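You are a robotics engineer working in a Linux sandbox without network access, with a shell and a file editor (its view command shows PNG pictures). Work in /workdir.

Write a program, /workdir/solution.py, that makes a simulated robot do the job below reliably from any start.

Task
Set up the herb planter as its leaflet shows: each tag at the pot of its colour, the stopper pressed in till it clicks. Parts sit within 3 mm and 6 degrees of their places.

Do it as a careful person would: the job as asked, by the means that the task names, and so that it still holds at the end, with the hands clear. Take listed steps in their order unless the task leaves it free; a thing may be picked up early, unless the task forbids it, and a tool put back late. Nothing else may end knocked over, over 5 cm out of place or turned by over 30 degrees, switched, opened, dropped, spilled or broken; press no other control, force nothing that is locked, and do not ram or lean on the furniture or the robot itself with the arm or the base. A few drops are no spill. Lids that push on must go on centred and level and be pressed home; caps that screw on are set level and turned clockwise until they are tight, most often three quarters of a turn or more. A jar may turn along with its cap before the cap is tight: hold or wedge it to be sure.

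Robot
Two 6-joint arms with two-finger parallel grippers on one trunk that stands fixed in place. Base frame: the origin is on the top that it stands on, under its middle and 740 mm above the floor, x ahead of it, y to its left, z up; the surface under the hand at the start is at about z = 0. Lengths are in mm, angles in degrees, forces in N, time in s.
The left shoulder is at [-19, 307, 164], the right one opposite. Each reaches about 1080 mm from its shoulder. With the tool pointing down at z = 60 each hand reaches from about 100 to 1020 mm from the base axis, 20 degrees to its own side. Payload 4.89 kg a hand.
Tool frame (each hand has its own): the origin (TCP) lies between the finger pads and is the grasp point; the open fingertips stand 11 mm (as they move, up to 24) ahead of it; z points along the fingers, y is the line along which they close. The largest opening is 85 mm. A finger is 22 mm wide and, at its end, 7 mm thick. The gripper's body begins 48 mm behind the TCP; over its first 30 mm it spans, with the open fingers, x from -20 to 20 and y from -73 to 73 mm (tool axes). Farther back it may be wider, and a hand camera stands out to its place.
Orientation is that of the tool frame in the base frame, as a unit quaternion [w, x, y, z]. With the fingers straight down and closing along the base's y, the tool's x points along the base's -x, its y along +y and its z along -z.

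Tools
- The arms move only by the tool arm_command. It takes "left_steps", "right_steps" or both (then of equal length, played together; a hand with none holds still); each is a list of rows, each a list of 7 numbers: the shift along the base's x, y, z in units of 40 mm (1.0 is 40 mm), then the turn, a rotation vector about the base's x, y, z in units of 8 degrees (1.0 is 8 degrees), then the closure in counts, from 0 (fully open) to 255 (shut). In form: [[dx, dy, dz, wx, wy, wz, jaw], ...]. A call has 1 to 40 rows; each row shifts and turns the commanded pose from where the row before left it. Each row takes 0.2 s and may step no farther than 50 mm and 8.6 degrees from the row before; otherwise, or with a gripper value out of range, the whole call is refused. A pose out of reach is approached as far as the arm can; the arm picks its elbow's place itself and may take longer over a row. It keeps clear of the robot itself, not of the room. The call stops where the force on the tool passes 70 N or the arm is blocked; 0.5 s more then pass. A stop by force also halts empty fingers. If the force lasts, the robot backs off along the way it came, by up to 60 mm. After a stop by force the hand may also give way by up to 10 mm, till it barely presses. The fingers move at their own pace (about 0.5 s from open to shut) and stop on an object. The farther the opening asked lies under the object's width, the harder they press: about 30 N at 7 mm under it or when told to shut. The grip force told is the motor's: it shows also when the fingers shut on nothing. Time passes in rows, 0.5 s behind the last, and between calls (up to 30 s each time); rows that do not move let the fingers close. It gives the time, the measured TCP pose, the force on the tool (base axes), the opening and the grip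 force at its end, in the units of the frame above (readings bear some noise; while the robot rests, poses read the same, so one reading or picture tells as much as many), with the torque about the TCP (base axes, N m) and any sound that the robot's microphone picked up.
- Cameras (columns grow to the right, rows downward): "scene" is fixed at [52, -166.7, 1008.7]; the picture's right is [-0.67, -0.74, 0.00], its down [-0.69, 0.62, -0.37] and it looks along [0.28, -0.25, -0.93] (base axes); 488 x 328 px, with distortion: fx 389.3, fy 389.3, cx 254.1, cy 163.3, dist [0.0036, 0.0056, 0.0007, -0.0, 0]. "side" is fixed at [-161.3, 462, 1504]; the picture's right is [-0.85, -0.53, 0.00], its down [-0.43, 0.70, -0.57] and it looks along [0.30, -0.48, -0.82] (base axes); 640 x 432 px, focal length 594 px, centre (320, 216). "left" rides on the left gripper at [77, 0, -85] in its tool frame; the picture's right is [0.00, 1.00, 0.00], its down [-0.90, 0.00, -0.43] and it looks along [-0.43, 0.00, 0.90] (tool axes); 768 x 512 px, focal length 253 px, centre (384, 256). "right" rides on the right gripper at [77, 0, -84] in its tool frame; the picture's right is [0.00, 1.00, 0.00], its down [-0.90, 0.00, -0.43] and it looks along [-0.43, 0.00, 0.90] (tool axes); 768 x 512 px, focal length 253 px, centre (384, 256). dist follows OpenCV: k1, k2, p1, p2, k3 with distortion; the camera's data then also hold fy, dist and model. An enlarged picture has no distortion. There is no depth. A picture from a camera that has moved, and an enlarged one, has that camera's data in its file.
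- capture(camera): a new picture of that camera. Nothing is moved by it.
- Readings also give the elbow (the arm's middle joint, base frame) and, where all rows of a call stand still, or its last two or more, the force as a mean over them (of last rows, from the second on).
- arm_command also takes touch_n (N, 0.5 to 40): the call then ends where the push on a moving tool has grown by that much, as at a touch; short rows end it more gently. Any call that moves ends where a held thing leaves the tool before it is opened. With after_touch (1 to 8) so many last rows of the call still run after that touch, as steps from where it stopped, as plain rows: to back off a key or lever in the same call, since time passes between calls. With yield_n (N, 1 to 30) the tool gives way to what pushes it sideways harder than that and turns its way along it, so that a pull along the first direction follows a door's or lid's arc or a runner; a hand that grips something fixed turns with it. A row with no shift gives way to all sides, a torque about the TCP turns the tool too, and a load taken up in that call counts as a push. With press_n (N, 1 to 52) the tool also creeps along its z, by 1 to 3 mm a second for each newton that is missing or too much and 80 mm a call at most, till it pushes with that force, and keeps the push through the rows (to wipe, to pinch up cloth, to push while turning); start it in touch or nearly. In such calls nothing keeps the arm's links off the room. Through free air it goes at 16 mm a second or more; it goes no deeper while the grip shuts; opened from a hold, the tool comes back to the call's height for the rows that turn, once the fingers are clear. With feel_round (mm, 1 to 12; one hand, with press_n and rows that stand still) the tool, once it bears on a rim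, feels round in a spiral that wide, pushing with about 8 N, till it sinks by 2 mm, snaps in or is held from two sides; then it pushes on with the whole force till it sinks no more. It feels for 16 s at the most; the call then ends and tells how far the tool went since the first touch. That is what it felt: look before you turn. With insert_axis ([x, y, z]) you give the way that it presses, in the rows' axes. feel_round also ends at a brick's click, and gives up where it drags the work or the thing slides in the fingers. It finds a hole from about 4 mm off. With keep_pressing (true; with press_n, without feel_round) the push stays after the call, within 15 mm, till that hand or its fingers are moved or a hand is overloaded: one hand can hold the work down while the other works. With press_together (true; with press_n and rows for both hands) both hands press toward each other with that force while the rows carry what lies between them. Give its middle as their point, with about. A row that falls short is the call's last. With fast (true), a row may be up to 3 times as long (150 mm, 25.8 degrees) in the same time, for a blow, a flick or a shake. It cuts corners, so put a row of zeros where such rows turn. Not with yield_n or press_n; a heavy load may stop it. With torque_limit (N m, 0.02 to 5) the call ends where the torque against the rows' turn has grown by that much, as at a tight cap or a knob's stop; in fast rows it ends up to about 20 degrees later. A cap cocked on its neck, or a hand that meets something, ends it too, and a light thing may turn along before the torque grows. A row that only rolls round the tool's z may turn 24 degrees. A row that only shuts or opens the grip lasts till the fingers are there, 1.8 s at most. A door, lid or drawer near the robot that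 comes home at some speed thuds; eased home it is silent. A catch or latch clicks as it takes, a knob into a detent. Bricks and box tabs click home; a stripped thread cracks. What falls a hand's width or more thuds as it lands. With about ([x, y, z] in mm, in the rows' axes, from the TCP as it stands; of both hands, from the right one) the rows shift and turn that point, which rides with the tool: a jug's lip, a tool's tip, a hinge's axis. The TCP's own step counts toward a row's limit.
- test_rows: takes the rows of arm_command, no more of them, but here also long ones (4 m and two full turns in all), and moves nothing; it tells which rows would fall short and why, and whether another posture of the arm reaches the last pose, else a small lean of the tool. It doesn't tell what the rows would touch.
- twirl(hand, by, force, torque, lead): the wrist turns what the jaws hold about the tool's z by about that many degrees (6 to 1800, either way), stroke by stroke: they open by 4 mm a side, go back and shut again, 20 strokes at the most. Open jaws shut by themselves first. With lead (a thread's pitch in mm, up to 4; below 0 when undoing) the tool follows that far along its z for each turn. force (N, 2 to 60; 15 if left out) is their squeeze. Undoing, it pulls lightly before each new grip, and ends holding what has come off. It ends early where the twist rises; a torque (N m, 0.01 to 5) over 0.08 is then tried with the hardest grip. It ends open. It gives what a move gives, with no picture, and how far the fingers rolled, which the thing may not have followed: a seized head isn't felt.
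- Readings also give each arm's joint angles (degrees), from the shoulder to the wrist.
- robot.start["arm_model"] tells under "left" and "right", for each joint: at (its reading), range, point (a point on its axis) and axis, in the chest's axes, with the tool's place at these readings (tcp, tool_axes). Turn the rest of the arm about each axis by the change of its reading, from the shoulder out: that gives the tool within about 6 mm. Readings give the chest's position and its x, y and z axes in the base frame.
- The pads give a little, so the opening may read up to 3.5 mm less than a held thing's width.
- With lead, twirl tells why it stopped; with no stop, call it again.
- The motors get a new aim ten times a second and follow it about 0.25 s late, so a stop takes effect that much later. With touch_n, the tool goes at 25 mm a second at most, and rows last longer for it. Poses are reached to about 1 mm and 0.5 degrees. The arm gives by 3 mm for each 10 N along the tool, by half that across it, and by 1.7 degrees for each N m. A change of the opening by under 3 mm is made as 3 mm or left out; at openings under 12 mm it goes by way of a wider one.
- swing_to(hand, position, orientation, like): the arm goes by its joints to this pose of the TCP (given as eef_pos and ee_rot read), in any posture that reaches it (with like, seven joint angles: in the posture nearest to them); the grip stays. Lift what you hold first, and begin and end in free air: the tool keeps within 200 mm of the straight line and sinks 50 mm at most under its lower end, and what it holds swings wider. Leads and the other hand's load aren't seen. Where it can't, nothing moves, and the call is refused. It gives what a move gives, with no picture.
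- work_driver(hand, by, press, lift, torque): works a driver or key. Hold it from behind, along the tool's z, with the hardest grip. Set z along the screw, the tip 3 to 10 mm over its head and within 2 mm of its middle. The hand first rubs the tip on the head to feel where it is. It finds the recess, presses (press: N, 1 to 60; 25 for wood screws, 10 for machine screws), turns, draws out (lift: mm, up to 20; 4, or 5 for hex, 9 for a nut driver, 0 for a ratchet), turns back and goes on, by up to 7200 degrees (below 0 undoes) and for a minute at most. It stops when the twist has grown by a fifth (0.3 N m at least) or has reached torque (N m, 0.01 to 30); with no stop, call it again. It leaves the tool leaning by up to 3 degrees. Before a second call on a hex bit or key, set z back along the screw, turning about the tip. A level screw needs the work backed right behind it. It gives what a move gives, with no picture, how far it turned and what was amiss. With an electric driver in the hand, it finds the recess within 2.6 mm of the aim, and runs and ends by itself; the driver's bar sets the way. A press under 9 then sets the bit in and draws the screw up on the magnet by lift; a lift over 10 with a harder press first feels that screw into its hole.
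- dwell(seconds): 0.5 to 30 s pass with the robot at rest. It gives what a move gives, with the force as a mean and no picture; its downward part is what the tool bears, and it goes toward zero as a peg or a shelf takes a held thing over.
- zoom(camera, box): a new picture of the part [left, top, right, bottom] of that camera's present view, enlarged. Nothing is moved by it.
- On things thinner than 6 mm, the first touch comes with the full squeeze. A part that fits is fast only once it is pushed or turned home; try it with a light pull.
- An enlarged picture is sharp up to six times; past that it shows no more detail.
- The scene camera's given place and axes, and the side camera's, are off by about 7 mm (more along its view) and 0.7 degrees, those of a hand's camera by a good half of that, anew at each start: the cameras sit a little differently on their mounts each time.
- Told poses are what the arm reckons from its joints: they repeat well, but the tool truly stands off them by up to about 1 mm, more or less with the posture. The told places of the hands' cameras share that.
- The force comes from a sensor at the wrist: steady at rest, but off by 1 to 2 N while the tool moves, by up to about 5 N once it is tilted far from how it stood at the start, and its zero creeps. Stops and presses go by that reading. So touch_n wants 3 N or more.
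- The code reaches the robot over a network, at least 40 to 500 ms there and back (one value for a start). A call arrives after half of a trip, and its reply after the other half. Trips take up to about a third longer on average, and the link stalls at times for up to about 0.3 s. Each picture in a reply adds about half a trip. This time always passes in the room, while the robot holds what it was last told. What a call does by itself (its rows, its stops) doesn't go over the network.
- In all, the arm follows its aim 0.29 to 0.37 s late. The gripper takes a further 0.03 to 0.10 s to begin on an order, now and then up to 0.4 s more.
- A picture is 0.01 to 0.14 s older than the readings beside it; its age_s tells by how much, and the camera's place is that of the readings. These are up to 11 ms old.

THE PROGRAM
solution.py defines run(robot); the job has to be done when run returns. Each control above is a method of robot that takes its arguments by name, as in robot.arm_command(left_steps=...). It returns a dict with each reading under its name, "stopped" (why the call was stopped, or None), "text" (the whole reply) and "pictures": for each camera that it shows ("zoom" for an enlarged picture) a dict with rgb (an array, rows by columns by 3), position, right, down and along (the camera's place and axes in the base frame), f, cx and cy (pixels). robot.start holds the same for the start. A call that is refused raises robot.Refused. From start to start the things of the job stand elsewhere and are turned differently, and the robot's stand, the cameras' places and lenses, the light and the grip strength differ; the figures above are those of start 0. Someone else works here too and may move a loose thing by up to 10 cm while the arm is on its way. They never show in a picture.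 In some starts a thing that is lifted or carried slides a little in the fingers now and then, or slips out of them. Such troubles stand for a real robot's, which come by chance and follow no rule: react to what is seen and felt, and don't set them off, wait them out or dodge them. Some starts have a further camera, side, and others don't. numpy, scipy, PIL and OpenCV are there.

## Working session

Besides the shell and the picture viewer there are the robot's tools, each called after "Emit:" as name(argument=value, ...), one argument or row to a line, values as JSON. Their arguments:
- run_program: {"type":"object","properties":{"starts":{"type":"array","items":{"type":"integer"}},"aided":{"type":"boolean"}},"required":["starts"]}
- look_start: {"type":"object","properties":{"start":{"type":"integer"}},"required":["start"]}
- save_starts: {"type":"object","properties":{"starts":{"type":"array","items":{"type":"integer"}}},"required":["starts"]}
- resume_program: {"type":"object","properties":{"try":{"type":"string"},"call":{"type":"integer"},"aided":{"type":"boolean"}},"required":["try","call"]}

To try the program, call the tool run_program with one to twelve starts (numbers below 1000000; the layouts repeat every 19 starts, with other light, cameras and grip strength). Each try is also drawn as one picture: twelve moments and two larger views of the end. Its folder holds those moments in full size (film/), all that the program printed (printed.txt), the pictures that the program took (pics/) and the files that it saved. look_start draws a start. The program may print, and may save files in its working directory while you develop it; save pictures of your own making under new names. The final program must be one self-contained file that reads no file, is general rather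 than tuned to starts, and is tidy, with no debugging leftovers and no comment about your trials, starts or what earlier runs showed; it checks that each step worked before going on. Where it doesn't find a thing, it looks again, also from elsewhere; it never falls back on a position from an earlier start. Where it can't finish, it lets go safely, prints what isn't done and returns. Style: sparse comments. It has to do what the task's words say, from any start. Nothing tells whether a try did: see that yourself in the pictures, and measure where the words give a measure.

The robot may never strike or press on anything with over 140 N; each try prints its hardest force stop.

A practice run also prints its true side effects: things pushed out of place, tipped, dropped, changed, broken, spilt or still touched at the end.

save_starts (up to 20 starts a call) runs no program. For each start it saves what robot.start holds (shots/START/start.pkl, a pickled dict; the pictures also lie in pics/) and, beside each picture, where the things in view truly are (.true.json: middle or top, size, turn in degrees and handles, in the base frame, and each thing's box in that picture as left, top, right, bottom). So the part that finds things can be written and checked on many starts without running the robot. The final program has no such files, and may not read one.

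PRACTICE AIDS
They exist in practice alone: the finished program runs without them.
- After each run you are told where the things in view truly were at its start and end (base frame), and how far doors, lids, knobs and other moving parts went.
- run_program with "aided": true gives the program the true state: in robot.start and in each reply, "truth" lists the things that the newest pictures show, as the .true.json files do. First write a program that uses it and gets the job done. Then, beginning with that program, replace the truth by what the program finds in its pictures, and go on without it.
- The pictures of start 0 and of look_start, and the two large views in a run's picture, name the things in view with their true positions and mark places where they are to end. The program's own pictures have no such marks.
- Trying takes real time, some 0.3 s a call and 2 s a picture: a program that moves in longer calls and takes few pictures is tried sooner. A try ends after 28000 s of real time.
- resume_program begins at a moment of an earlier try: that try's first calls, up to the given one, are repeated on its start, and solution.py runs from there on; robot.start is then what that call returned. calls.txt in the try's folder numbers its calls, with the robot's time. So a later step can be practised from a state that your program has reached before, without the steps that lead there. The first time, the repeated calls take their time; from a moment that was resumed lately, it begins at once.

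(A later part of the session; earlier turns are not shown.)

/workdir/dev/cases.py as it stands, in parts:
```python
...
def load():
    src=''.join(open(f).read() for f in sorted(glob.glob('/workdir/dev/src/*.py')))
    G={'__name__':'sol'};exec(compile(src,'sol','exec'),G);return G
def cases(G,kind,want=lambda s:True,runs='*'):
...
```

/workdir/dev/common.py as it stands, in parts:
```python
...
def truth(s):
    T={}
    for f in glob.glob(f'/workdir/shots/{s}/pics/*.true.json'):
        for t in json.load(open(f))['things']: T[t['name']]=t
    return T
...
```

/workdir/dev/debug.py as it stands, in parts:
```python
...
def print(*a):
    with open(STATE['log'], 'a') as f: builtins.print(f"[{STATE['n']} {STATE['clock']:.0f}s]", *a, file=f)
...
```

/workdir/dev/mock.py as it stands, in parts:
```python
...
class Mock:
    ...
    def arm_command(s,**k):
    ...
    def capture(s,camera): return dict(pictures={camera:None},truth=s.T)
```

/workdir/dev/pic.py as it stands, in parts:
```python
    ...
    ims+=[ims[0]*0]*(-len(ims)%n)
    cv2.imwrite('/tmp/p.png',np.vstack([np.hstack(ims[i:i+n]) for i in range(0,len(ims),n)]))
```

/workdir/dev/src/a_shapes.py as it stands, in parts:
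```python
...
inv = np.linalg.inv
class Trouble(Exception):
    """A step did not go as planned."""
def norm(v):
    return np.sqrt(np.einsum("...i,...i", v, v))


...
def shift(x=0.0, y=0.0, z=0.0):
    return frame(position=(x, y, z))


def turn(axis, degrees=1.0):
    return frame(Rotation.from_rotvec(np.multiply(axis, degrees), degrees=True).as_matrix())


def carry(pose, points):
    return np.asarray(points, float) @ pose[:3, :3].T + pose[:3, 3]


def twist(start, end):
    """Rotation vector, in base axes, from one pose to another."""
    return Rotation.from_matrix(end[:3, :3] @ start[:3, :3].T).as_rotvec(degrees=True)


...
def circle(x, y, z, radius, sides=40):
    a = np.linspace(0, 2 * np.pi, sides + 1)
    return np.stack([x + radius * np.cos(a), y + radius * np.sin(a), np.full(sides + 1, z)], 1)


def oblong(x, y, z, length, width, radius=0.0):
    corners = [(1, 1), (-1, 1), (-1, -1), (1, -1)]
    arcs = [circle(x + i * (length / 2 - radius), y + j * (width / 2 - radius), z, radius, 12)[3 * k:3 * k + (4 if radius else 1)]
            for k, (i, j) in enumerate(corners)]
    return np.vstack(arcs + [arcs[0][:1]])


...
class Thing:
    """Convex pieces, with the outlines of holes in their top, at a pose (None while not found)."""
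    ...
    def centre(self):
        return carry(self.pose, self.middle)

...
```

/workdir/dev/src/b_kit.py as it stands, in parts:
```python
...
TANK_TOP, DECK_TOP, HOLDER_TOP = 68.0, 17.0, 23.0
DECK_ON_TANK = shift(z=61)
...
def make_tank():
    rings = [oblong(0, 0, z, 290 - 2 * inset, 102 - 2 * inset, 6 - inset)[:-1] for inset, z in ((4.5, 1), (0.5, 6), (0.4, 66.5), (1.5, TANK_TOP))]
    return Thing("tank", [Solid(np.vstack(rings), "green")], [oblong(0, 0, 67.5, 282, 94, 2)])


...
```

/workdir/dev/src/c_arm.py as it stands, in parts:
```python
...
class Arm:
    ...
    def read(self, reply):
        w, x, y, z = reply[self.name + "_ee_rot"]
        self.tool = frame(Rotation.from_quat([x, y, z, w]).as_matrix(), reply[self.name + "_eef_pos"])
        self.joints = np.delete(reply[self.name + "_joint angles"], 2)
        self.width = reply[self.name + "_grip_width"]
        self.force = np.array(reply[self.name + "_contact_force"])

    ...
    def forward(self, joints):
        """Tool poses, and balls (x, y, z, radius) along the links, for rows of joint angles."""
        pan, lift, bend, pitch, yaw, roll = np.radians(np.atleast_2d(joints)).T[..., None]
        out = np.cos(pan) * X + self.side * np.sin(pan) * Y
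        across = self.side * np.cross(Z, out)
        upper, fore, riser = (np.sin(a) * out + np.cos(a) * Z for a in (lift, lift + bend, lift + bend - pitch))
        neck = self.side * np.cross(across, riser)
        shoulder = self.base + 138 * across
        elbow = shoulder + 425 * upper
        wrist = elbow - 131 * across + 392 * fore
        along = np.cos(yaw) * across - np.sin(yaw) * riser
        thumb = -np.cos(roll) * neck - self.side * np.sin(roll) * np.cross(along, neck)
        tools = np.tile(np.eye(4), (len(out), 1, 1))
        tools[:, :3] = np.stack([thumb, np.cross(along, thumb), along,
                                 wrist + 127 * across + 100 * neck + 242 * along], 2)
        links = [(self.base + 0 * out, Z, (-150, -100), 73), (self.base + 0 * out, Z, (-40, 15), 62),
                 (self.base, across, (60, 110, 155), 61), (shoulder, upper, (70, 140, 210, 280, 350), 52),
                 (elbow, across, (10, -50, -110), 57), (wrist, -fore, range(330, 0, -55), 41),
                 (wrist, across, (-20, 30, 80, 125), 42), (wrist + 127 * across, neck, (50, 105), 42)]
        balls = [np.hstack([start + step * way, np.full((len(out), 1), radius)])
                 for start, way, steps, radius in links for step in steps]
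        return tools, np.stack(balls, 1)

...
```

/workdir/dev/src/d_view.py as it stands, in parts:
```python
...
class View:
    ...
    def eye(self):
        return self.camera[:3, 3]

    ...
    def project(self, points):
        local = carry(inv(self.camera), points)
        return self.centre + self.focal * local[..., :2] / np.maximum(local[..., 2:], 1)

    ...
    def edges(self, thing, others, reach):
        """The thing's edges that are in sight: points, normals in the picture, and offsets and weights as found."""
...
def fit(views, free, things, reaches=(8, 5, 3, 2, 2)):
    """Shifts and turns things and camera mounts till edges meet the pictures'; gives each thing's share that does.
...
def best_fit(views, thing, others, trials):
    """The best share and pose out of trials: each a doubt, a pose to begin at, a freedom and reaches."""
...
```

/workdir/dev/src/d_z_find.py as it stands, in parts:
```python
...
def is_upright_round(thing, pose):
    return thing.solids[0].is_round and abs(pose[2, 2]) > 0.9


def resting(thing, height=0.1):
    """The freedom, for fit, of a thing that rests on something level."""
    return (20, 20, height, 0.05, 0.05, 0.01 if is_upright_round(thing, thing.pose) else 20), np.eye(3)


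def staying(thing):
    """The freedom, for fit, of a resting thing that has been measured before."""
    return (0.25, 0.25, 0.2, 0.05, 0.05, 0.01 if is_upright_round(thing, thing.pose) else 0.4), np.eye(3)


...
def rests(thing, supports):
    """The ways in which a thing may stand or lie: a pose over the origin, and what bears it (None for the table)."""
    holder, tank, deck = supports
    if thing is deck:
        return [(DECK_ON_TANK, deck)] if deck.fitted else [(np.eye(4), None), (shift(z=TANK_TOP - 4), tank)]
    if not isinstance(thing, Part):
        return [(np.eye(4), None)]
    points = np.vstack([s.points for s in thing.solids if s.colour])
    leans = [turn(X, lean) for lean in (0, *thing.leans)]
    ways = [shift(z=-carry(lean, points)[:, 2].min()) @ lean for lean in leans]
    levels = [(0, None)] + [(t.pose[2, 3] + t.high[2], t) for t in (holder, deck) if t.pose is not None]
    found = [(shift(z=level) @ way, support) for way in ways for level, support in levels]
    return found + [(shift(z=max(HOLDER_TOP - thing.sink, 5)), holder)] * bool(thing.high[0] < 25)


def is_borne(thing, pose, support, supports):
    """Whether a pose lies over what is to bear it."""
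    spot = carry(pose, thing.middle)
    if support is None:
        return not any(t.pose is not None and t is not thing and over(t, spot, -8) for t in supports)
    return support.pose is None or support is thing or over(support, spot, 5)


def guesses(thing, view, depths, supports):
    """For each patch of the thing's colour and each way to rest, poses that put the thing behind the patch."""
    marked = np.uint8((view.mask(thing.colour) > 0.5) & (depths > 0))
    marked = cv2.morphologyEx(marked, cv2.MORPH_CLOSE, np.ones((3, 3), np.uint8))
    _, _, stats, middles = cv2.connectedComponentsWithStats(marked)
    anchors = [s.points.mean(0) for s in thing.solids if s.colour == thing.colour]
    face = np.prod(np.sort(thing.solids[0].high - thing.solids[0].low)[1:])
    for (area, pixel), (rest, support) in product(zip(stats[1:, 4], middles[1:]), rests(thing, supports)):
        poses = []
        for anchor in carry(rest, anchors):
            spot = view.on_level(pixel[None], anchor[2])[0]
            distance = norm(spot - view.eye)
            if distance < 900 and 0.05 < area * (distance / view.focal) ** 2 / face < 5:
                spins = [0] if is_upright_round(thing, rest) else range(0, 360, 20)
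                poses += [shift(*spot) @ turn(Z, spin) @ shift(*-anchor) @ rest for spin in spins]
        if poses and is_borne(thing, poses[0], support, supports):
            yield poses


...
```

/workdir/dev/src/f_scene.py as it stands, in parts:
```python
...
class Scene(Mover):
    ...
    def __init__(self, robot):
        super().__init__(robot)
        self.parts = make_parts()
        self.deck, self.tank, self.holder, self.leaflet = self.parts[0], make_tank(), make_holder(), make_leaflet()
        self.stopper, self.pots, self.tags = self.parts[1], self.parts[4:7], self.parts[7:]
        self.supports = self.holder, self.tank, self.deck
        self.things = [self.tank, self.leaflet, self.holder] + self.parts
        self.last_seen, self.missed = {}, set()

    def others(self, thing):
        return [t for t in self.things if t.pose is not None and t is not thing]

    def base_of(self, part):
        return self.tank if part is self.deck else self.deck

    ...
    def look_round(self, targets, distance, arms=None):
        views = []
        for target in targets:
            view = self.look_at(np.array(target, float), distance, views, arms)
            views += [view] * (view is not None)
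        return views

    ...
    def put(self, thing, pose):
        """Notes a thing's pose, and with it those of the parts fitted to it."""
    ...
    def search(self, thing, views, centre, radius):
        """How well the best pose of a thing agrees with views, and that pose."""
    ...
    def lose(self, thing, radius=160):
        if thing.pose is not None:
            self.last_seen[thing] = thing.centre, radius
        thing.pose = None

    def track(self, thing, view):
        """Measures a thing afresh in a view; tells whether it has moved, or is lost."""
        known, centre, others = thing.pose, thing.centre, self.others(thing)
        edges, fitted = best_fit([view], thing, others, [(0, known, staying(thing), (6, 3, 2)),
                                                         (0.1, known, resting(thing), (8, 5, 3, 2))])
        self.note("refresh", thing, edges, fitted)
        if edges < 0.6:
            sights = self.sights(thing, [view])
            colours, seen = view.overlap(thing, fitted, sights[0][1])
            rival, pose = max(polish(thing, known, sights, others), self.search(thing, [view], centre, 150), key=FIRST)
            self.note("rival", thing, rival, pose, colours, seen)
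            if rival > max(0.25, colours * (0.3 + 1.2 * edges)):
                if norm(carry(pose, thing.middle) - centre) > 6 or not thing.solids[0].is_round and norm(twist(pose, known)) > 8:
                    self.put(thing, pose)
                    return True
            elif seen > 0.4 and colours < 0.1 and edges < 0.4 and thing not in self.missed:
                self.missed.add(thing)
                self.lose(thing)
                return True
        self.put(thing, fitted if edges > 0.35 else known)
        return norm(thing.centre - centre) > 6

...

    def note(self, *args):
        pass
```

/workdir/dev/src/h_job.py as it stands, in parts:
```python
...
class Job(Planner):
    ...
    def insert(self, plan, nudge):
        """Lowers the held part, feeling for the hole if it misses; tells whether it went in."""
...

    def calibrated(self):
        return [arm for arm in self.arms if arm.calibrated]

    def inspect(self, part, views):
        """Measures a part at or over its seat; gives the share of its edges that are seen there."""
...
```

```bash
cd /workdir && export OMP_NUM_THREADS=1 && time python dev/tplan.py | sort -n; ls dev; cat dev/mock.py | head -80
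```

```text
0 r0 1.2 -10v26|r0 1.8 -40v1|r0 0.6 10v45|r0 0.7 -0v37|r0 1.0 -0v37|r0 1.0 -0v37|r0 1.6 -10v28|r0 1.6 10v46|r0 1.4 10v46|r0 0.7 -0v36
1 r0 1.3 -0v36|r0 3.5 -20v14|r0 0.8 10v45|r0 0.8 -10v26|r0 1.1 -0v37|r0 1.1 -0v37|r0 1.2 -0v37|r0 0.8 -0v36|r0 1.9 -30v6|l0 4.5 -30Fv1
2 r0 1.5 -10v26|l0 4.1 -30v9|r0 1.4 -60v22|l0 0.8 -10v26|r0 1.1 -0v37|r0 1.0 -0v37|r0 1.1 -0v37|l0 0.7 -0v36|l0 1.4 -0v36|l0 3.1 -30Fv1
3 r0 1.4 -0v36|r0 2.6 -60v21|r0 0.2 -0v36|r0 1.1 -10v26|r0 1.1 -0v37|r0 1.1 -0v37|r0 1.1 -0v37|r0 1.8 -0v36|l0 2.2 -0v36|l0 3.1 -30Fv1
4 r0 1.6 10v45|r0 3.0 -40v1|r0 0.4 -0v36|r0 0.9 -0v36|r0 1.1 -0v37|r0 1.1 -0v37|r0 1.2 -0v37|r0 1.4 -0v36|r0 1.5 -0v36|r0 2.7 10v47
5 r0 1.4 -10v26|l0 2.9 -30v9|l0 0.1 -0v36|l0 0.8 -10v26|r0 1.0 -0v37|r0 1.0 -0v37|r0 1.2 -0v37|l0 0.9 -0v36|l0 1.2 -0v36|l0 3.1 -30Fv1
6 r0 1.0 -0v36|r0 1.9 -50v11|r0 0.3 -10v26|r0 1.1 -10v26|r0 1.1 -0v37|r0 1.0 -0v37|r0 1.1 -0v37|r0 1.9 -0v36|l0 2.5 -0v36|l0 3.1 -30Fv1
7 r0 1.9 10v45|STAGE None|r0 6.5 -80v45|r0 1.3 -60v22|r0 0.8 -10v26|r0 1.1 -0v37|r0 1.2 -0v37|r0 1.2 -0v37|r0 0.9 -0v36|r0 1.2 10v46|r0 3.1 -30Fv1
8 r0 1.5 -10v26|r0 1.8 -30v7|r0 1.3 -60v22|r0 1.6 -10v26|r0 1.0 -0v37|r0 1.2 -0v37|r0 1.1 -0v37|l0 2.0 -0v36|r0 4.5 -50Fv21|STAGE holder|l0 3.4 -40Fv8
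9 r0 1.1 -0v36|r0 2.0 -50v11|r0 1.3 -60v22|r0 1.2 -10v26|r0 1.1 -0v37|r0 1.0 -0v37|r1 2.2 -0v37|l0 2.0 -0v36|l0 0.9 -0v36|l0 0.5 -0v36
10 r0 1.0 -0v36|r0 2.0 -50v11|r0 0.8 -20v17|r0 1.0 -10v26|r0 1.0 -0v37|r0 1.0 -0v37|r0 1.1 -0v37|r0 1.5 -0v36|r0 2.0 -40v4|l0 4.1 -30Fv1
11 r0 0.9 -0v36|l0 2.2 -10v26|l0 0.2 -0v36|l0 0.6 -0v37|l0 1.0 -0v37|r0 1.0 -0v37|r0 1.2 -0v37|l0 0.8 -0v36|l0 1.8 -0v35|l0 1.7 -40v3
12 r0 1.5 -10v26|r0 2.2 -50v12|r0 0.1 -0v36|r0 1.1 -10v26|r0 1.0 -0v37|r0 1.0 -0v37|r0 1.2 -0v37|l0 1.9 -0v36|l0 1.7 -0v35|l0 3.1 -30Fv1
13 r0 0.9 -0v36|r0 2.4 -60v21|r0 1.3 -60v22|r0 1.2 -10v26|r0 1.1 -0v37|r0 1.1 -0v37|r0 1.2 -0v37|r0 1.4 -30v7|r0 1.9 -40v4|l0 2.1 10v46
14 l0 2.4 10v45|r0 3.6 -50v11|r0 1.4 -60v22|r0 1.0 -10v26|r0 1.1 -0v37|r0 1.1 -0v37|r0 1.2 -0v37|r0 1.0 -0v36|r0 2.2 -0v35|l0 3.1 -30Fv1
15 r0 0.9 -0v36|l0 2.8 -30v9|l0 0.2 -0v36|l0 0.6 -0v37|r0 1.0 -0v37|r0 1.0 -0v37|r0 1.2 -0v37|l0 1.3 -20v17|l0 1.2 -0v36|l0 0.8 10v46
16 r0 0.9 -0v36|l0 2.7 10v45|l0 1.5 -60v22|l0 0.6 -0v37|l0 1.1 -0v37|l0 1.1 -0v37|r0 1.1 -0v37|l0 1.5 -0v35|l0 1.2 -0v36|l0 1.1 -0v36
17 r0 1.1 -0v36|STAGE None|l0 7.0 -80v45|l0 0.3 -0v36|l0 0.9 -10v26|l0 1.1 -0v37|r0 1.0 -0v37|r0 1.2 -0v37|l0 1.0 -0v36|l0 1.2 -0v36|l0 3.1 -30Fv1
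18 l0 2.1 -0v36|STAGE None|r0 9.1 -120v81|l0 0.4 -10v26|r0 0.6 -0v37|r0 1.1 -0v37|r0 1.0 -0v37|r0 1.2 -0v37|r0 1.5 10v46|r0 1.2 -10v26|r0 2.2 -10v28
build.py
cases.py
collect.py
common.py
data.py
debug.py
dims.py
explib.py
mock.py
odd.sh
pic.py
plib.py
rec.py
replay.py
src
tdiag.py
tloc.py
tplan.py
tr.py
v.sh
import sys; sys.path.insert(0,'/workdir/dev')
from common import *
from scipy.spatial.transform import Rotation
class Mock:
    class Refused(Exception): pass
    def __init__(s,start,G):
        s.start=dict(load_start(start)); s.T=list(truth(start).values()); s.start['truth']=s.T; s.G=G
        s.r={k:v for k,v in s.start.items() if k!='pictures'}
        s.arms={n:G['Arm'](n,s.start) for n in ('left','right')}; s.nrows=0; s.calls=0
    def arm_command(s,**k):
        s.calls+=1
        for n,a in s.arms.items():
            for row in k.get(n+'_steps',[]):
                s.nrows+=1
                assert np.linalg.norm(row[:3])*40<=50 and np.linalg.norm(row[3:6])*8<=8.6,row
                T=a.tool; T[:3,3]+=np.array(row[:3])*40; T[:3,:3]=Rotation.from_rotvec(np.array(row[3:6])*8,degrees=True).as_matrix()@T[:3,:3]
                q=a.inverse(T)[0]
                if np.isnan(q[0]): print('mock: unreachable',T[:3,3]);continue
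                if np.abs(q-a.joints).max()>30: print('mock: jump',q,a.joints)
                a.joints=q; a.width=85.1-row[6]/3
            x,y,z,w=Rotation.from_matrix(a.tool[:3,:3]).as_quat()
            s.r.update({n+'_eef_pos':a.tool[:3,3].copy(),n+'_ee_rot':[w,x,y,z],n+'_joint angles':np.insert(a.joints,2,0),n+'_grip_width':a.width})
        return dict(s.r)
    def capture(s,camera): return dict(pictures={camera:None},truth=s.T)
real	1m47.947s
user	3m18.506s
sys	0m6.147s
```

```bash
cd /workdir && for s in 56 42; do echo == $s; awk '/PLAN deck/{p=1} /PLAN stopper/{if(p)exit} p' runs/019_start$s/log.txt | cut -c1-170; done; python - <<'E'
import glob,re,collections,numpy as np
D=collections.defaultdict(list)
for f in glob.glob('runs/01[89]*/log.txt'):
    for l in open(f):
        m=re.search(r'refresh (\w+( \w+)?) (\d\.\d\d)',l)
        if m: D[m[1].split()[-1]].append(float(m[3]))
for k,v in D.items(): print(k,len(v),np.percentile(v,[0,5,10,25,50]).round(2))
E
python - <<'E'
import sys; sys.path.insert(0,'/workdir/dev')
from common import *
for s in (7,17,18):
    T=truth(s); print(s,T['filler stopper'],T['planter parts holder']['centre'],T['planter parts holder']['yaw'])
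E
```

```text
== 56
[17 44s] PLAN deck left cost 2.1 lean -0 w21 hand [ 5.   9.  34.3] to tank [ 433.3 -260.8   61. ]
[24 91s]   calibrated deck left [ 1.3  4.7  3.6  0.2 -0.  -0. ]
[27 97s]   refresh deck 0.97 [ 195.7 -203.4    8.4] | err [-1.3 -0.4 -0.6] yaw 0.4 tilt 0/0
[30 100s]   refresh deck 0.91 [ 195.8 -203.3    8.3] | err [-1.2 -0.3 -0.7] yaw 0.4 tilt 0/0
[31 102s]   closed deck 20.7
[34 110s]   held deck [0.8] [ 0.3 -0.8 -1.2  2.  -0.2  0.1] | err [-0.1 -0.3 -0.1] yaw 0.3 tilt 2/1 
[34 110s]   refresh tank 0.76 [ 432.8 -261.    34.5] | err [-0.2 -1.   0.5] yaw 0.2 tilt 0/0
[36 113s]   held deck [0.89] [ 0.2  0.1  0.   0.1  0.1 -0. ] | err [-1.  -0.6 -0.1] yaw 0.2 tilt 0/0 
[38 116s]   lowered deck 6.3 [-1.  -0.6 -1.2]
[41 120s]   held deck [0.84] [ 0.2  0.1 -0.1  0.1 -0.3 -0. ] | err [-0.6 -0.6 -0.1] yaw 0.1 tilt 0/0 
[41 120s]   refresh tank 0.72 [ 432.8 -261.1   34.3] | err [-0.2 -1.1  0.3] yaw 0.2 tilt 0/0
[43 123s]   held deck [0.9] [-0.   0.   0.1 -0.1  0.  -0. ] | err [-0.8 -0.2  0. ] yaw 0.1 tilt 0/0 
[45 126s]   lowered deck 5.4 [ 0.  -0.2 -0.4]
[48 130s]   held deck [0.82] [ 0.1  0.1  0.1  0.1 -0.6 -0.1] | err [-0.2 -0.5  0.2] yaw 0.3 tilt 1/1 
[48 130s]   refresh tank 0.75 [ 432.7 -261.    34.4] | err [-0.3 -1.   0.4] yaw 0.3 tilt 0/0
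[50 133s]   held deck [0.89] [ 0.1 -0.2 -0.2 -0.1 -0.  -0.1] | err [-0.3 -0.2 -0.8] yaw 0.3 tilt 0/0 
[52 136s]   lowered deck 4.4 [ 0.4  1.  -1.2]
[55 139s]   check deck [0.95] [-0.4  0.7 -0.1  0.1 -0.  -0.1] | err [-0.6  0.3 -0.7] yaw 0.1 tilt 0/0 | err [-0.3 -1.   0.4] yaw 0.3 tilt 0/0
== 42
[18 67s] PLAN deck right cost 1.6 lean 10 w21 hand [ 5.   5.9 35.1] to tank [ 383.7 -211.2   60.8]
[21 76s]   refresh deck 0.98 [ 131.2 -175.9    8.1] | err [ 0.2 -0.9 -0.9] yaw -0.5 tilt 0/0
[24 79s]   refresh deck 0.98 [ 131.4 -175.6    8.2] | err [ 0.4 -0.6 -0.8] yaw -0.5 tilt 0/0
[25 81s]   closed deck 20.8
[28 87s]   held deck [0.9] [ 0.4 -0.1 -0.2  0.2  0.1  0. ] | err [ 0.1 -0.1 -0.1] yaw -0.6 tilt 0/0 
[28 87s]   refresh tank 0.55 [ 384.2 -210.9   34.4] | err [ 1.2 -0.9  0.4] yaw -0.1 tilt 0/0
[28 87s]   rival tank 0.45 [ 384.6 -212.5   34.4] | err [ 1.6 -2.5  0.4] yaw -0.1 tilt 0/0 0.85 0.97
[30 90s]   held deck [0.99] [ 0.3 -0.   0.2 -0.2 -0.1 -0. ] | err [-0.2 -0.3 -0.3] yaw -0.1 tilt 0/0 
[32 93s]   lowered deck 5.5 [-3.2  0.2 -2.5]
[35 97s]   held deck [0.92] [ 0.  -0.2 -0.3  0.2 -0.   0.1] | err [-0.3 -0.6 -0.6] yaw -0.1 tilt 0/0 
[35 97s]   refresh tank 0.59 [ 384.5 -212.9   34.4] | err [ 1.5 -2.9  0.4] yaw -0.1 tilt 0/0
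[35 97s]   rival tank 0.50 [ 384.4 -212.9   34.5] | err [ 1.4 -2.9  0.5] yaw -0.1 tilt 0/0 0.83 0.97
[37 100s]   held deck [0.86] [ 0.1  1.2 -2.7  3.7  0.  -0.1] | err [-0.3 -0.9 -0.3] yaw -0.1 tilt 4/4 
[39 103s]   lowered deck 6.5 [-0.9 -0.2 -1.9]
[42 107s]   held deck [0.95] [ 0.3  0.2 -0.   0.6 -0.6 -0. ] | err [ 0.1 -0.9 -0.6] yaw -0.1 tilt 1/1 
[42 107s]   refresh tank 0.62 [ 384.8 -212.9   34.6] | err [ 1.8 -2.9  0.6] yaw -0.1 tilt 0/0
[44 110s]   held deck [0.99] [-0.3  0.1  0.4 -0.1 -0.1  0. ] | err [ 0.1 -0.1  0.1] yaw -0.1 tilt 0/0 
[46 113s]   lowered deck 6.9 [-0.8  0.8  1.5]
[49 117s]   held deck [0.94] [ 0.1  0.  -0.4  0.2 -0.1  0.1] | err [ 0.3 -0.9 -0.4] yaw -0.1 tilt 0/0 
[49 117s]   refresh tank 0.64 [ 384.9 -213.    34.8] | err [ 1.9 -3.   0.8] yaw -0.1 tilt 0/0
[51 120s]   held deck [0.99] [ 0.2 -0.1  0.  -0.1  0.   0. ] | err [ 0.1 -0.1 -0.1] yaw -0.1 tilt 0/0 
[53 123s]   lowered deck 2.9 [-1.1 -0.9  1.3]
[56 126s]   check deck [0.98] [ 0.4 -1.5  2.9  0.  -1.5 -0. ] | err [ 0.4 -0.2 -0.3] yaw -0.2 tilt 1/1 | err [ 1.9 -3.   0.8] yaw -0.1 tilt 0/0
[60 134s]   check deck [0.95] [ 0.3 -1.4  3.1 -0.1 -1.5  0. ] | err [ 0.5 -0.1 -0.2] yaw -0.1 tilt 1/1 | err [ 1.9 -3.   0.8] yaw -0.1 tilt 0/0
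[60 134s] PLAN deck right cost 0.8 lean -0 w21 hand [ 5.   9.  34.3] to tank [ 384.9 -213.    61.3]
[63 140s]   refresh deck 0.91 [ 383.5 -213.3   72.8] | err [ 0.5 -0.3 -0.2] yaw -0.2 tilt 1/1
[66 144s]   refresh deck 0.98 [ 383.6 -213.1   72.8] | err [ 0.6 -0.1 -0.2] yaw -0.2 tilt 1/1
[67 146s]   closed deck 20.8
[70 150s]   held deck [0.9] [ 0.6 -0.3  0.   0.2 -0.  -0. ] | err [ 0.2 -0.7 -0.5] yaw -0.2 tilt 0/0 
[70 150s]   refresh tank 0.61 [ 384.  -213.    35.1] | err [ 1.  -3.   1.1] yaw -0.2 tilt 0/0
[72 153s]   held deck [0.96] [ 0.2 -0.3  0.1 -0.2 -0.   0. ] | err [-0.2 -0.8 -0.1] yaw -0.2 tilt 0/0 
[74 156s]   lowered deck 2.6 [-0.3  0.7  0.6]
[77 159s]   check deck [0.92] [ 0.6 -0.   2.5 -0.1 -1.5  0.1] | err [ 0.  -0.4 -0.4] yaw -0.1 tilt 1/1 | err [ 1.  -3.   1.1] yaw -0.2 tilt 0/0
deck 164 [0.42 0.76 0.86 0.93 0.96]
tank 15 [0.55 0.57 0.58 0.6  0.66]
stopper 26 [0.22 0.3  0.33 0.43 0.56]
tube 14 [0.72 0.73 0.74 0.75 0.8 ]
float 18 [0.6  0.64 0.66 0.68 0.74]
pot 44 [0.31 0.45 0.65 0.75 0.81]
tag 60 [0.34 0.5  0.56 0.63 0.71]
holder 3 [0.59 0.63 0.66 0.77 0.95]Traceback (most recent call last):
  File "<stdin>", line 4, in <module>
KeyError: 'planter parts holder'
```

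```bash
cd /workdir && export OMP_NUM_THREADS=1 && cat > /tmp/t8.py <<'E'
import sys; sys.path.insert(0,'/workdir/dev')
from cases import *
G=load();globals().update({k:G[k] for k in ('fit','shift','turn','Z','carry','inv','norm')})
ims=[]
for s,job,part,views in cases(G,'track',lambda s:s['part']=='tank' and s['id'] in('19:42:28','19:56:34'),'019'):
    v=views[0];k=2
    im=cv2.resize(np.clip(v.image*1.5,0,255).astype(np.uint8),None,fx=k,fy=k,interpolation=cv2.INTER_CUBIC)
    P,N,o,w=v.edges(part,job.others(part),2)
    for p,oo,ww in zip(v.project(P),o,w):
        cv2.circle(im,tuple(np.int32((p+.25)*k*16).tolist()),20,(0,255,255) if abs(oo)<.8 and ww[0]>.15*ww[1] else (255,0,255),-1,cv2.LINE_AA,4)
    ims.append(im[:700]);print(s['id'],s['true'])
cv2.imwrite('/tmp/p.png',np.vstack(ims)[...,::-1])
E
python /tmp/t8.py; python - <<'E'
import sys; sys.path.insert(0,'/workdir/dev')
from common import *
for s in (7,17,18):
    T=truth(s); print(s,T['filler stopper'],[ (k,T[k]['centre'],T[k]['yaw']) for k in T if 'holder' in k or 'tube' in k])
E
```

```text
19:42:28 {'name': 'planter tank', 'centre': [383.0, -210.0, 34.0], 'size': [290.0, 102.0, 68.0], 'yaw': -90.0, 'tilt': 0, 'foot_top_z': [0.0, 68.0]}
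19:56:34 {'name': 'planter tank', 'centre': [433.0, -260.0, 34.0], 'size': [290.0, 102.0, 68.0], 'yaw': -90.0, 'tilt': 0, 'foot_top_z': [0.0, 68.0]}
7 {'name': 'filler stopper', 'centre': [504.0, -602.0, 12.0], 'size': [25.0, 25.0, 24.0], 'yaw': 80.0, 'tilt': 90, 'foot_top_z': [-3.0, 27.0]} [('gauge tube', [181.0, -480.0, 31.0], 77.0), ('spring holder', [428.0, 230.0, 16.0], -90.0)]
17 {'name': 'filler stopper', 'centre': [439.0, -445.0, 12.0], 'size': [25.0, 25.0, 24.0], 'yaw': -77.0, 'tilt': 90, 'foot_top_z': [-3.0, 27.0], 'box': [118, 215, 143, 233]} [('gauge tube', [101.0, -123.0, 31.0], 21.0), ('planter parts holder', [353.0, -388.0, 12.0], -89.0)]
18 {'name': 'filler stopper', 'centre': [350.0, -626.0, 13.0], 'size': [25.0, 25.0, 24.0], 'yaw': 2.0, 'tilt': 90, 'foot_top_z': [-2.0, 27.0]} [('gauge tube', [195.0, -396.0, 31.0], 105.0), ('spring holder', [428.0, 230.0, 16.0], -90.0)]
```

View /tmp/p.png

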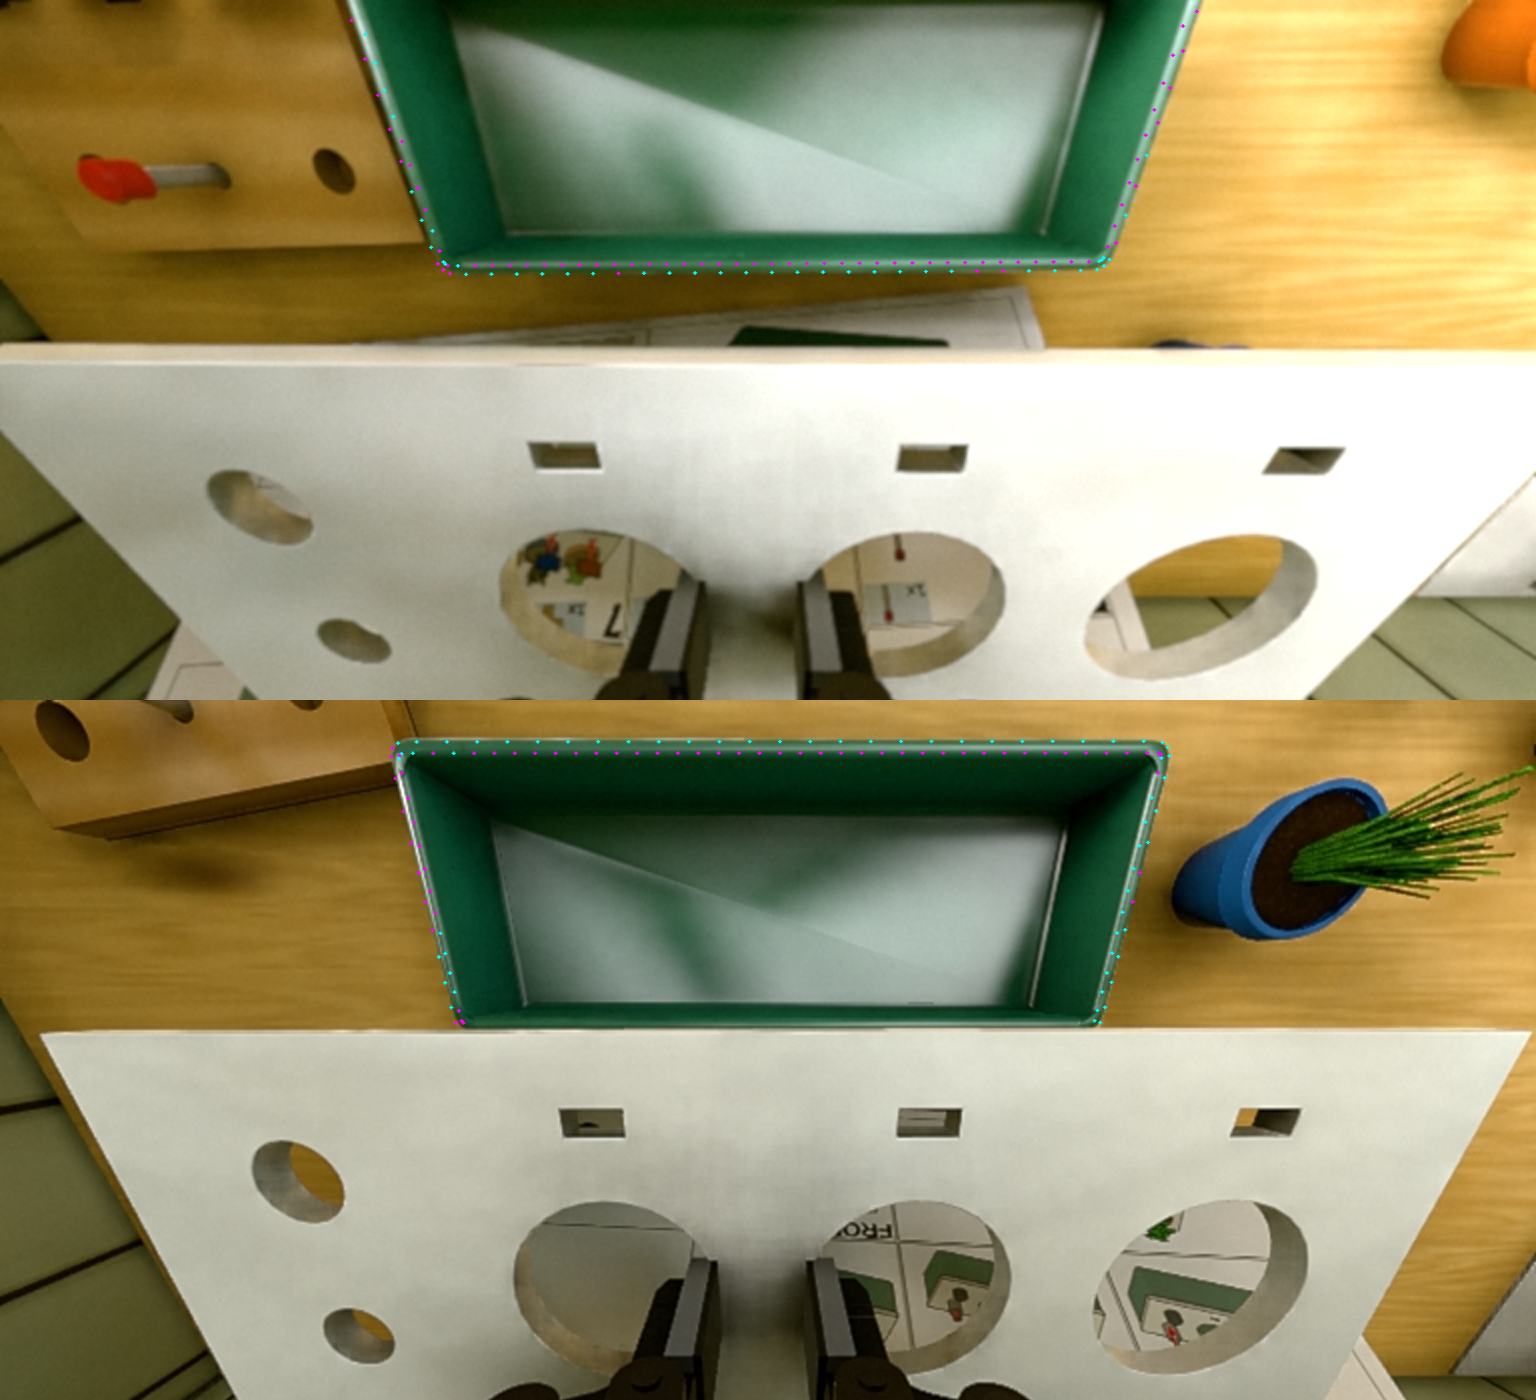

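```bash
cd /workdir && sed -n 30,40p runs/019_start56/calls.txt | cut -c1-200; cat > solution.py <<'E'
import numpy as np
from scipy.spatial.transform import Rotation as R
np.set_printoptions(suppress=True, precision=1, linewidth=200)
def run(robot):
    S={'r':robot.start}
    JAW=234.3
    def pose():
        w,x,y,z=S['r']['left_ee_rot'];return np.array(S['r']['left_eef_pos']),R.from_quat([x,y,z,w])
    def go(p,q,step=8,**o):
        a,b=pose();n=int(np.linalg.norm(p-a)/step)+1
        rows=[[*((p-a)/n/40),*((q*b.inv()).as_rotvec(degrees=True)/n/8),JAW]]*n
        S['r']=robot.arm_command(left_steps=[[float(v) for v in r] for r in rows]+([[0]*6+[JAW]] if not o else []),**o);return S['r']
    S['r']=robot.arm_command(left_steps=[[0]*6+[JAW]])
    P,Q=pose();print('start',P)
    def tank():
        r=robot.capture(camera='left');T=r.get('truth');T=T['things'] if isinstance(T,dict) else T
        return [(t['centre'],t['yaw'],t['tilt']) for t in T if t['name'] in('planter tank','planter deck')]
    for d in [(0,0),(0,1),(0,2),(0,3),(0,-1),(1,1),(-1,1),(-2,1),(2,1)]:
        go(P+(*d,-4),Q);r=go(pose()[0]-(0,0,14),Q,3,touch_n=5)
        print(d,'at',pose()[0]-P,'F',np.array(r['left_contact_force']),'T',r['left_ft_torque'],r['stopped'] and 'touch')
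        if pose()[0][2]-P[2]>-12.5:
            r=robot.arm_command(left_steps=[[0]*6+[JAW]]*3,press_n=10,insert_axis=[0,0,-1],feel_round=4);S['r']=r
            print('    felt',pose()[0]-P,'F',np.array(r['left_contact_force']),'T',r['left_ft_torque'],[l[:260] for l in r['text'].splitlines() if 'felt' in l or 'feel' in l or 'first touch' in l],tank())
        go(np.r_[pose()[0][:2],P[2]],Q);go(P,Q)
    print(tank())
E
```

```text
30 100.5 s capture
31 102.4 s arm_command
32 103.7 s arm_command
33 109.8 s arm_command
34 109.9 s capture
35 112.8 s arm_command
36 112.9 s capture
37 114.2 s arm_command
38 115.6 s arm_command
39 117.1 s arm_command
40 119.6 s arm_command
```

Emit:
resume_program(
  try="019_start56",
  call=36,
  aided=true,
)

```text
start 56: the program ran to its end; ended at 188 s after 46 calls; force stops 0; side effects: planter deck is still touched; picture: runs/020_start56/film.png
truly, at the start (base frame, mm): planter deck middle [197.0, -203.0, 9.0], turned 120.0 degrees; orange basil pot middle [354.0, 111.0, 46.0], turned 97.0 degrees; orange basil tag middle [297.0, -523.0, 27.0], turned -82.0 degrees; blue chive pot middle [418.0, -38.0, 57.0], turned -3.0 degrees; blue chive tag middle [305.0, -578.0, 27.0], turned -82.0 degrees; yellow thyme pot middle [316.0, 19.0, 44.0], turned -23.0 degrees; yellow thyme tag middle [289.0, -469.0, 27.0], turned -82.0 degrees; gauge tube middle [195.0, -396.0, 31.0], turned 105.0 degrees; gauge float middle [358.0, -514.0, 41.0], turned -82.0 degrees; filler stopper middle [350.0, -626.0, 13.0], turned 2.0 degrees; herb planter leaflet middle [629.0, -203.0, 133.0], turned -93.0 degrees; planter tank middle [433.0, -260.0, 34.0], turned -90.0 degrees; planter parts holder middle [328.0, -519.0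, 12.0], turned -82.0 degrees; return spring middle [428.0, 203.0, 40.0], turned -90.0 degrees
truly, at the end (base frame, mm): planter deck middle [434.0, -260.0, 86.0], turned -90.0 degrees; orange basil pot middle [354.0, 111.0, 46.0], turned 97.0 degrees; orange basil tag middle [297.0, -523.0, 27.0], turned -82.0 degrees; blue chive pot middle [418.0, -38.0, 57.0], turned -3.0 degrees; blue chive tag middle [305.0, -578.0, 27.0], turned -82.0 degrees; yellow thyme pot middle [316.0, 19.0, 44.0], turned -23.0 degrees; yellow thyme tag middle [289.0, -469.0, 27.0], turned -82.0 degrees; gauge tube middle [195.0, -396.0, 31.0], turned 105.0 degrees; gauge float middle [358.0, -514.0, 41.0], turned -82.0 degrees; filler stopper middle [350.0, -626.0, 13.0], turned 2.0 degrees; planter tank middle [432.0, -259.0, 34.0], turned -90.0 degrees; herb planter leaflet middle [629.0, -203.0, 133.0], turned -93.0 degrees; planter parts holder middle [328.0, -519.0, 12.0], turned -82.0 degrees
start [ 443.8 -265.1  111.3]
(0, 0) at [  0.2  -0.3 -14.6] F [-0.6  0.7  1.7] T [-0.1, -0.11, -0.08] touch
(0, 1) at [ -0.2   0.2 -14.7] F [ 0.  -0.5  0.1] T [-0.15, -0.06, -0.01] touch
(0, 2) at [  0.4   1.1 -14.8] F [-1.1 -0.5  0.3] T [-0.03, -0.19, 0.0] touch
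(0, 3) at [  0.4   1.9 -11.5] F [-0.7 -2.4  0. ] T [0.16, -0.06, -0.01] touch
    felt [  0.5   0.2 -15.2] F [ 0.  -0.2 -0.7] T [0.01, -0.02, 0.0] ['the left tool went since the first touch: [-0.1, -0.8, -3.4]'] [([434.0, -260.0, 70.0], -90.0, 0), ([433.0, -259.0, 34.0], -90.0, 0)]
(0, -1) at [  0.3  -1.3 -11.5] F [ 0.4 -1.4 -1.2] T [0.2, 0.04, 0.0] touch
    felt [ -2.2   2.1 -15.4] F [1.2 0.  0.8] T [0.02, 0.14, 0.01] ['the left tool went since the first touch: [-2.5, 3.6, -3.7]'] [([431.0, -258.0, 70.0], -90.0, 0), ([432.0, -259.0, 34.0], -90.0, 0)]
(1, 1) at [ 1.2  1.1 -9. ] F [ 0.  -0.2 -0.5] T [0.01, -0.02, 0.0] touch
    felt [ -1.3   0.8 -15.8] F [ 0.3 -0.3  0.3] T [-0.09, -0.02, 0.02] ['the left tool went since the first touch: [-2.3, -0.2, -6.7]'] [([432.0, -260.0, 70.0], -90.0, 0), ([432.0, -259.0, 34.0], -90.0, 0)]
(-1, 1) at [ -0.4   1.3 -15.9] F [-1.6  0.2  3.4] T [0.01, -0.2, 0.02] touch
(-2, 1) at [ -1.7   0.6 -16. ] F [-0.4  0.2  0.5] T [-0.15, -0.06, -0.03] touch
(2, 1) at [ 1.5  0.6 -8.9] F [ 0.2 -1.5 -0.5] T [0.22, 0.01, 0.0] touch
    felt [ -0.6   0.5 -16.1] F [-0.8 -1.   2.3] T [0.34, 0.19, 0.02] ['the left tool went since the first touch: [-2.4, 0.1, -6.7]'] [([433.0, -260.0, 70.0], -90.0, 0), ([432.0, -259.0, 34.0], -90.0, 0)]
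[([434.0, -260.0, 86.0], -90.0, 0), ([432.0, -259.0, 34.0], -90.0, 0)]
```

```bash
cd /workdir && export OMP_NUM_THREADS=1 && cat > /tmp/t9.py <<'E'
import sys; sys.path.insert(0,'/workdir/dev')
from cases import *
np.set_printoptions(suppress=True,precision=1,linewidth=200)
G=load();globals().update({k:G[k] for k in ('fit','shift','turn','Z','carry','inv','norm','resting','Thing','Solid','oblong')})
def mk(kind):
    t=G['make_tank']()
    if kind>=1: t=Thing('tank',t.solids)
    if kind>=2: t.edge_colours=np.array(['paper']*len(t.edges))
    return t
for s,job,part,views in cases(G,'track',lambda s:s['part']=='tank','01[6-9]'):
    out=[]
    for kind in range(3):
        t=mk(kind);E=[];sh=[]
        for d in ((0,0),(2,2),(-2,2),(2,-2),(-2,-2)):
            t.pose=shift(*d)@shift(*s['true']['centre'][:2])@turn(Z,-90)
            sh.append(fit(views,{t:resting(t)},job.others(part),(8,5,3,2))[t]);E.append(t.centre[:2]-s['true']['centre'][:2])
        out.append(f"{np.mean(E,0)} ±{np.ptp(E,axis=0).max():.1f} {np.mean(sh):.2f}".ljust(26))
    print(s['id'].ljust(9),views[0].arm.name[0],*out)
E
python /tmp/t9.py
```

```text
18:0:27   r [0.  0.2] ±3.7 0.67        [1.1 0.7] ±0.0 0.73        [1.1 0.7] ±0.0 0.74       
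18:40:27  r [0.7 0.5] ±0.1 0.91        [1.  0.3] ±0.0 0.94        [1.1 0.4] ±0.0 0.94       
18:41:27  r [-0.2  0.3] ±1.3 0.75      [0.2 1.1] ±0.0 0.88        [0.2 1.1] ±0.0 0.87       
19:42:28  r [ 0.4 -1.2] ±2.4 0.60      [ 0.5 -0.4] ±0.0 0.78      [ 0.5 -0.4] ±0.0 0.76     
19:42:35  r [ 0.4 -1.3] ±2.6 0.61      [ 0.4 -0.5] ±0.0 0.78      [ 0.4 -0.6] ±0.0 0.78     
19:42:42  r [ 0.7 -1.3] ±2.8 0.60      [ 0.8 -0.6] ±0.0 0.81      [ 0.8 -0.6] ±0.0 0.81     
19:42:49  r [ 0.6 -1.3] ±2.7 0.60      [ 0.4 -0.5] ±1.3 0.63      [ 0.  -0.6] ±1.2 0.65     
19:42:70  r [ 0.6 -1. ] ±3.2 0.58      [ 0.8 -0.5] ±0.0 0.83      [ 0.7 -0.5] ±0.0 0.82     
19:43:27  r [-1.1  0.1] ±0.0 0.66      [-0.5  0.4] ±0.0 0.89      [-0.5  0.4] ±0.0 0.87     
19:45:27  r [0.4 0. ] ±1.8 0.67        [ 0.3 -0.8] ±0.0 0.82      [ 0.4 -0.8] ±0.0 0.84     
19:46:27  r [-0.1 -0.3] ±4.0 0.79      [0.1 0.2] ±0.5 0.83        [-0.3  0.2] ±0.0 0.86     
19:55:27  r [0.2 0.6] ±3.1 0.63        [0.6 1.3] ±0.0 0.69        [0.5 1.2] ±0.1 0.65       
19:56:34  l [-0.3 -0.5] ±2.8 0.79      [-0.1 -0.3] ±0.0 0.85      [-0.1 -0.3] ±0.0 0.83     
19:56:41  l [-1.1 -0.9] ±3.0 0.69      [ 0.  -0.6] ±0.0 0.87      [ 0.  -0.6] ±0.0 0.87     
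19:56:48  l [-1.3 -0.5] ±3.1 0.71      [-0.1 -0.2] ±0.0 0.87      [-0.1 -0.2] ±0.0 0.86     
```

```bash
cd /workdir && python - <<'E'
import re
def sub(f,a,b,n=1):
    p='dev/src/'+f;s=open(p).read();assert s.count(a)>=1,(f,a);open(p,'w').write(s.replace(a,b) if n==0 else s.replace(a,b,n))
sub('b_kit.py',', [oblong(0, 0, 67.5, 282, 94, 2)])',')')
sub('c_arm.py','''(wrist, -fore, range(330, 0, -55), 41),
                 (wrist, across, (-20, 30, 80, 125), 42),''','''(wrist, -fore, range(330, 0, -55), 46), (wrist, fore, (0,), 68),
                 (wrist, across, (-20, 30, 80, 125), 42),''')
sub('d_z_find.py','''def resting(thing, height=0.1):
    """The freedom, for fit, of a thing that rests on something level."""
    return (20, 20, height, 0.05, 0.05, 0.01 if is_upright_round(thing, thing.pose) else 20), np.eye(3)
''','''def resting(thing, pose=None):
    """The freedom, for fit, of a thing that rests on something level."""
    return (20, 20, 0.1, 0.05, 0.05, 0.01 if is_upright_round(thing, thing.pose if pose is None else pose) else 20), np.eye(3)
''')
sub('d_z_find.py','''    return found + [(shift(z=max(HOLDER_TOP - thing.sink, 5)), holder)] * bool(thing.high[0] < 25)
''','''    found += [(shift(z=max(HOLDER_TOP - thing.sink, 5)), holder)] * bool(thing.high[0] < 25)
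    return found + [(shift(z=DECK_ON_TANK[2, 3] + thing.seat[2, 3]), deck)] * deck.fitted
''')
sub('d_z_find.py','''def guesses(''','''def poses_at(thing, spot, supports):
    """All the poses in which a thing may rest with its middle over a spot."""
    for (rest, support), spin in product(rests(thing, supports), range(0, 360, 20)):
        pose = shift(*spot[:2]) @ turn(Z, spin) @ shift(*-carry(rest, thing.middle)[:2]) @ rest
        if is_borne(thing, pose, support, supports) and not (spin and is_upright_round(thing, rest)):
            yield pose


def guesses(''')
sub('f_scene.py','''            if rival > max(0.25, colours * (0.3 + 1.2 * edges)):
                if norm(carry(pose, thing.middle) - centre) > 6 or not thing.solids[0].is_round and norm(twist(pose, known)) > 8:
                    self.put(thing, pose)
                    return True
            elif seen > 0.4 and colours < 0.1 and edges < 0.4 and thing not in self.missed:
                self.missed.add(thing)
                self.lose(thing)
                return True
''','''            apart = norm(carry(pose, thing.middle) - centre) > 6 or not thing.solids[0].is_round and norm(twist(pose, known)) > 8
            if apart and rival > max(0.25, colours * (0.3 + 1.2 * edges)) and (colours < 0.4 or rival > 0.5):
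                self.put(thing, pose)
                return True
            if seen > 0.4 and edges < 0.4 and thing not in self.doubted:
                self.doubted.add(thing)
                if colours < 0.1:
                    self.lose(thing)
                return True
''')
sub('f_scene.py','self.last_seen, self.missed = {}, set()','self.last_seen, self.doubted = {}, set()')
sub('f_scene.py','''    def note(self''','''    def seat_trials(self, part):
        """Trials, for best_fit, of a part at and over its seat."""
        seat, spin = self.seat(part), 0.01 if part.solids[0].is_round else 1
        return [(0, seat, ((0.3, 0.3, 0.5, 0.5, 0.5, spin), np.eye(3)), REACHES)] + [
            (0.12, shift(z=raised * part.sink) @ seat, ((1, 1, 2, 1.5, 1.5, spin), np.eye(3)), REACHES)
            for raised in (0.15, 0.35, 0.6, 1)]

    def remeasure(self, thing, views, others):
        """The share of its edges that are seen, and the pose, of a thing that should not have moved."""
        return best_fit(views, thing, others, [(0, thing.pose, staying(thing), REACHES[1:]),
                                               (0.1, thing.pose, resting(thing), REACHES)])

    def inspect(self, part, views, trials):
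        """Gives a part the best pose out of trials; tells the share of its edges that are seen there."""
        share, part.pose = best_fit(views, part, self.others(None), trials)
        self.note("check", part, {0: share}, inv(self.seat(part)) @ part.pose, views[0])
        return share

    def study(self, part):
        """Makes out from three sides where and how a part rests."""
        views = self.look_round([part.centre] * 3, 165 + part.radius, self.calibrated())
        score, found = self.search(part, views, part.centre, 150)
        self.note("identify", part, score, found)
        known = [part.pose] + [found] * bool(score > 0.2)
        spot = carry(known[-1], part.middle)
        trials = [(0.03, pose, resting(part, pose), REACHES) for pose in known + list(poses_at(part, spot, self.supports))]
        if norm(spot - carry(self.seat(part), part.middle))  < part.sink + 25:
            trials = self.seat_trials(part) + trials
        share = self.inspect(part, views, trials) if views else 0
        if 0 < share < 0.65:
            askew = (5, 5, 5, 12, 12, 0.01 if part.solids[0].is_round else 12), part.pose[:3, :3]
            share = self.inspect(part, views, [(0, part.pose, staying(part), (2,)), (0.15, part.pose, askew, (12, 8) + REACHES)])
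        if share < 0.4 and score < 0.35:
            self.lose(part)
            raise Trouble(f"the {part.name} is not where it seemed to be")

    def note(self''')
sub('f_scene.py','''        edges, fitted = best_fit([view], thing, others, [(0, known, staying(thing), (6, 3, 2)),
                                                         (0.1, known, resting(thing), (8, 5, 3, 2))])
''','''        edges, fitted = self.remeasure(thing, [view], others)
''')
sub('f_scene.py','''    def base_of(''','''    def calibrated(self):
        return [arm for arm in self.arms if arm.calibrated]

    def base_of(''')
sub('d_z_find.py','''None)
''','''None)
REACHES = (8, 5, 3, 2)
''')
E
sed -n 1,12p dev/src/d_z_find.py; grep -n "resting(.*," dev/src/*.py | cut -c1-160
```

```text
# ---------------------------------------------------------------- finding

MOUNT_PLAY = ((3, 3, 5, 0.3, 0.3, 0.3), None)
REACHES = (8, 5, 3, 2)


def is_upright_round(thing, pose):
    return thing.solids[0].is_round and abs(pose[2, 2]) > 0.9


dev/src/d_z_find.py:13:def resting(thing, pose=None):
dev/src/d_z_find.py:104:    edges = fit([view for view, _ in sights], {thing: resting(thing)}, others, reaches)[thing]
dev/src/f_scene.py:241:                                               (0.1, thing.pose, resting(thing), REACHES)])
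dev/src/f_scene.py:256:        trials = [(0.03, pose, resting(part, pose), REACHES) for pose in known + list(poses_at(part, spot, self.supports))]
dev/src/h_job.py:189:                                                                (0.1, base.pose, resting(base), (8, 5, 3, 2))])
```

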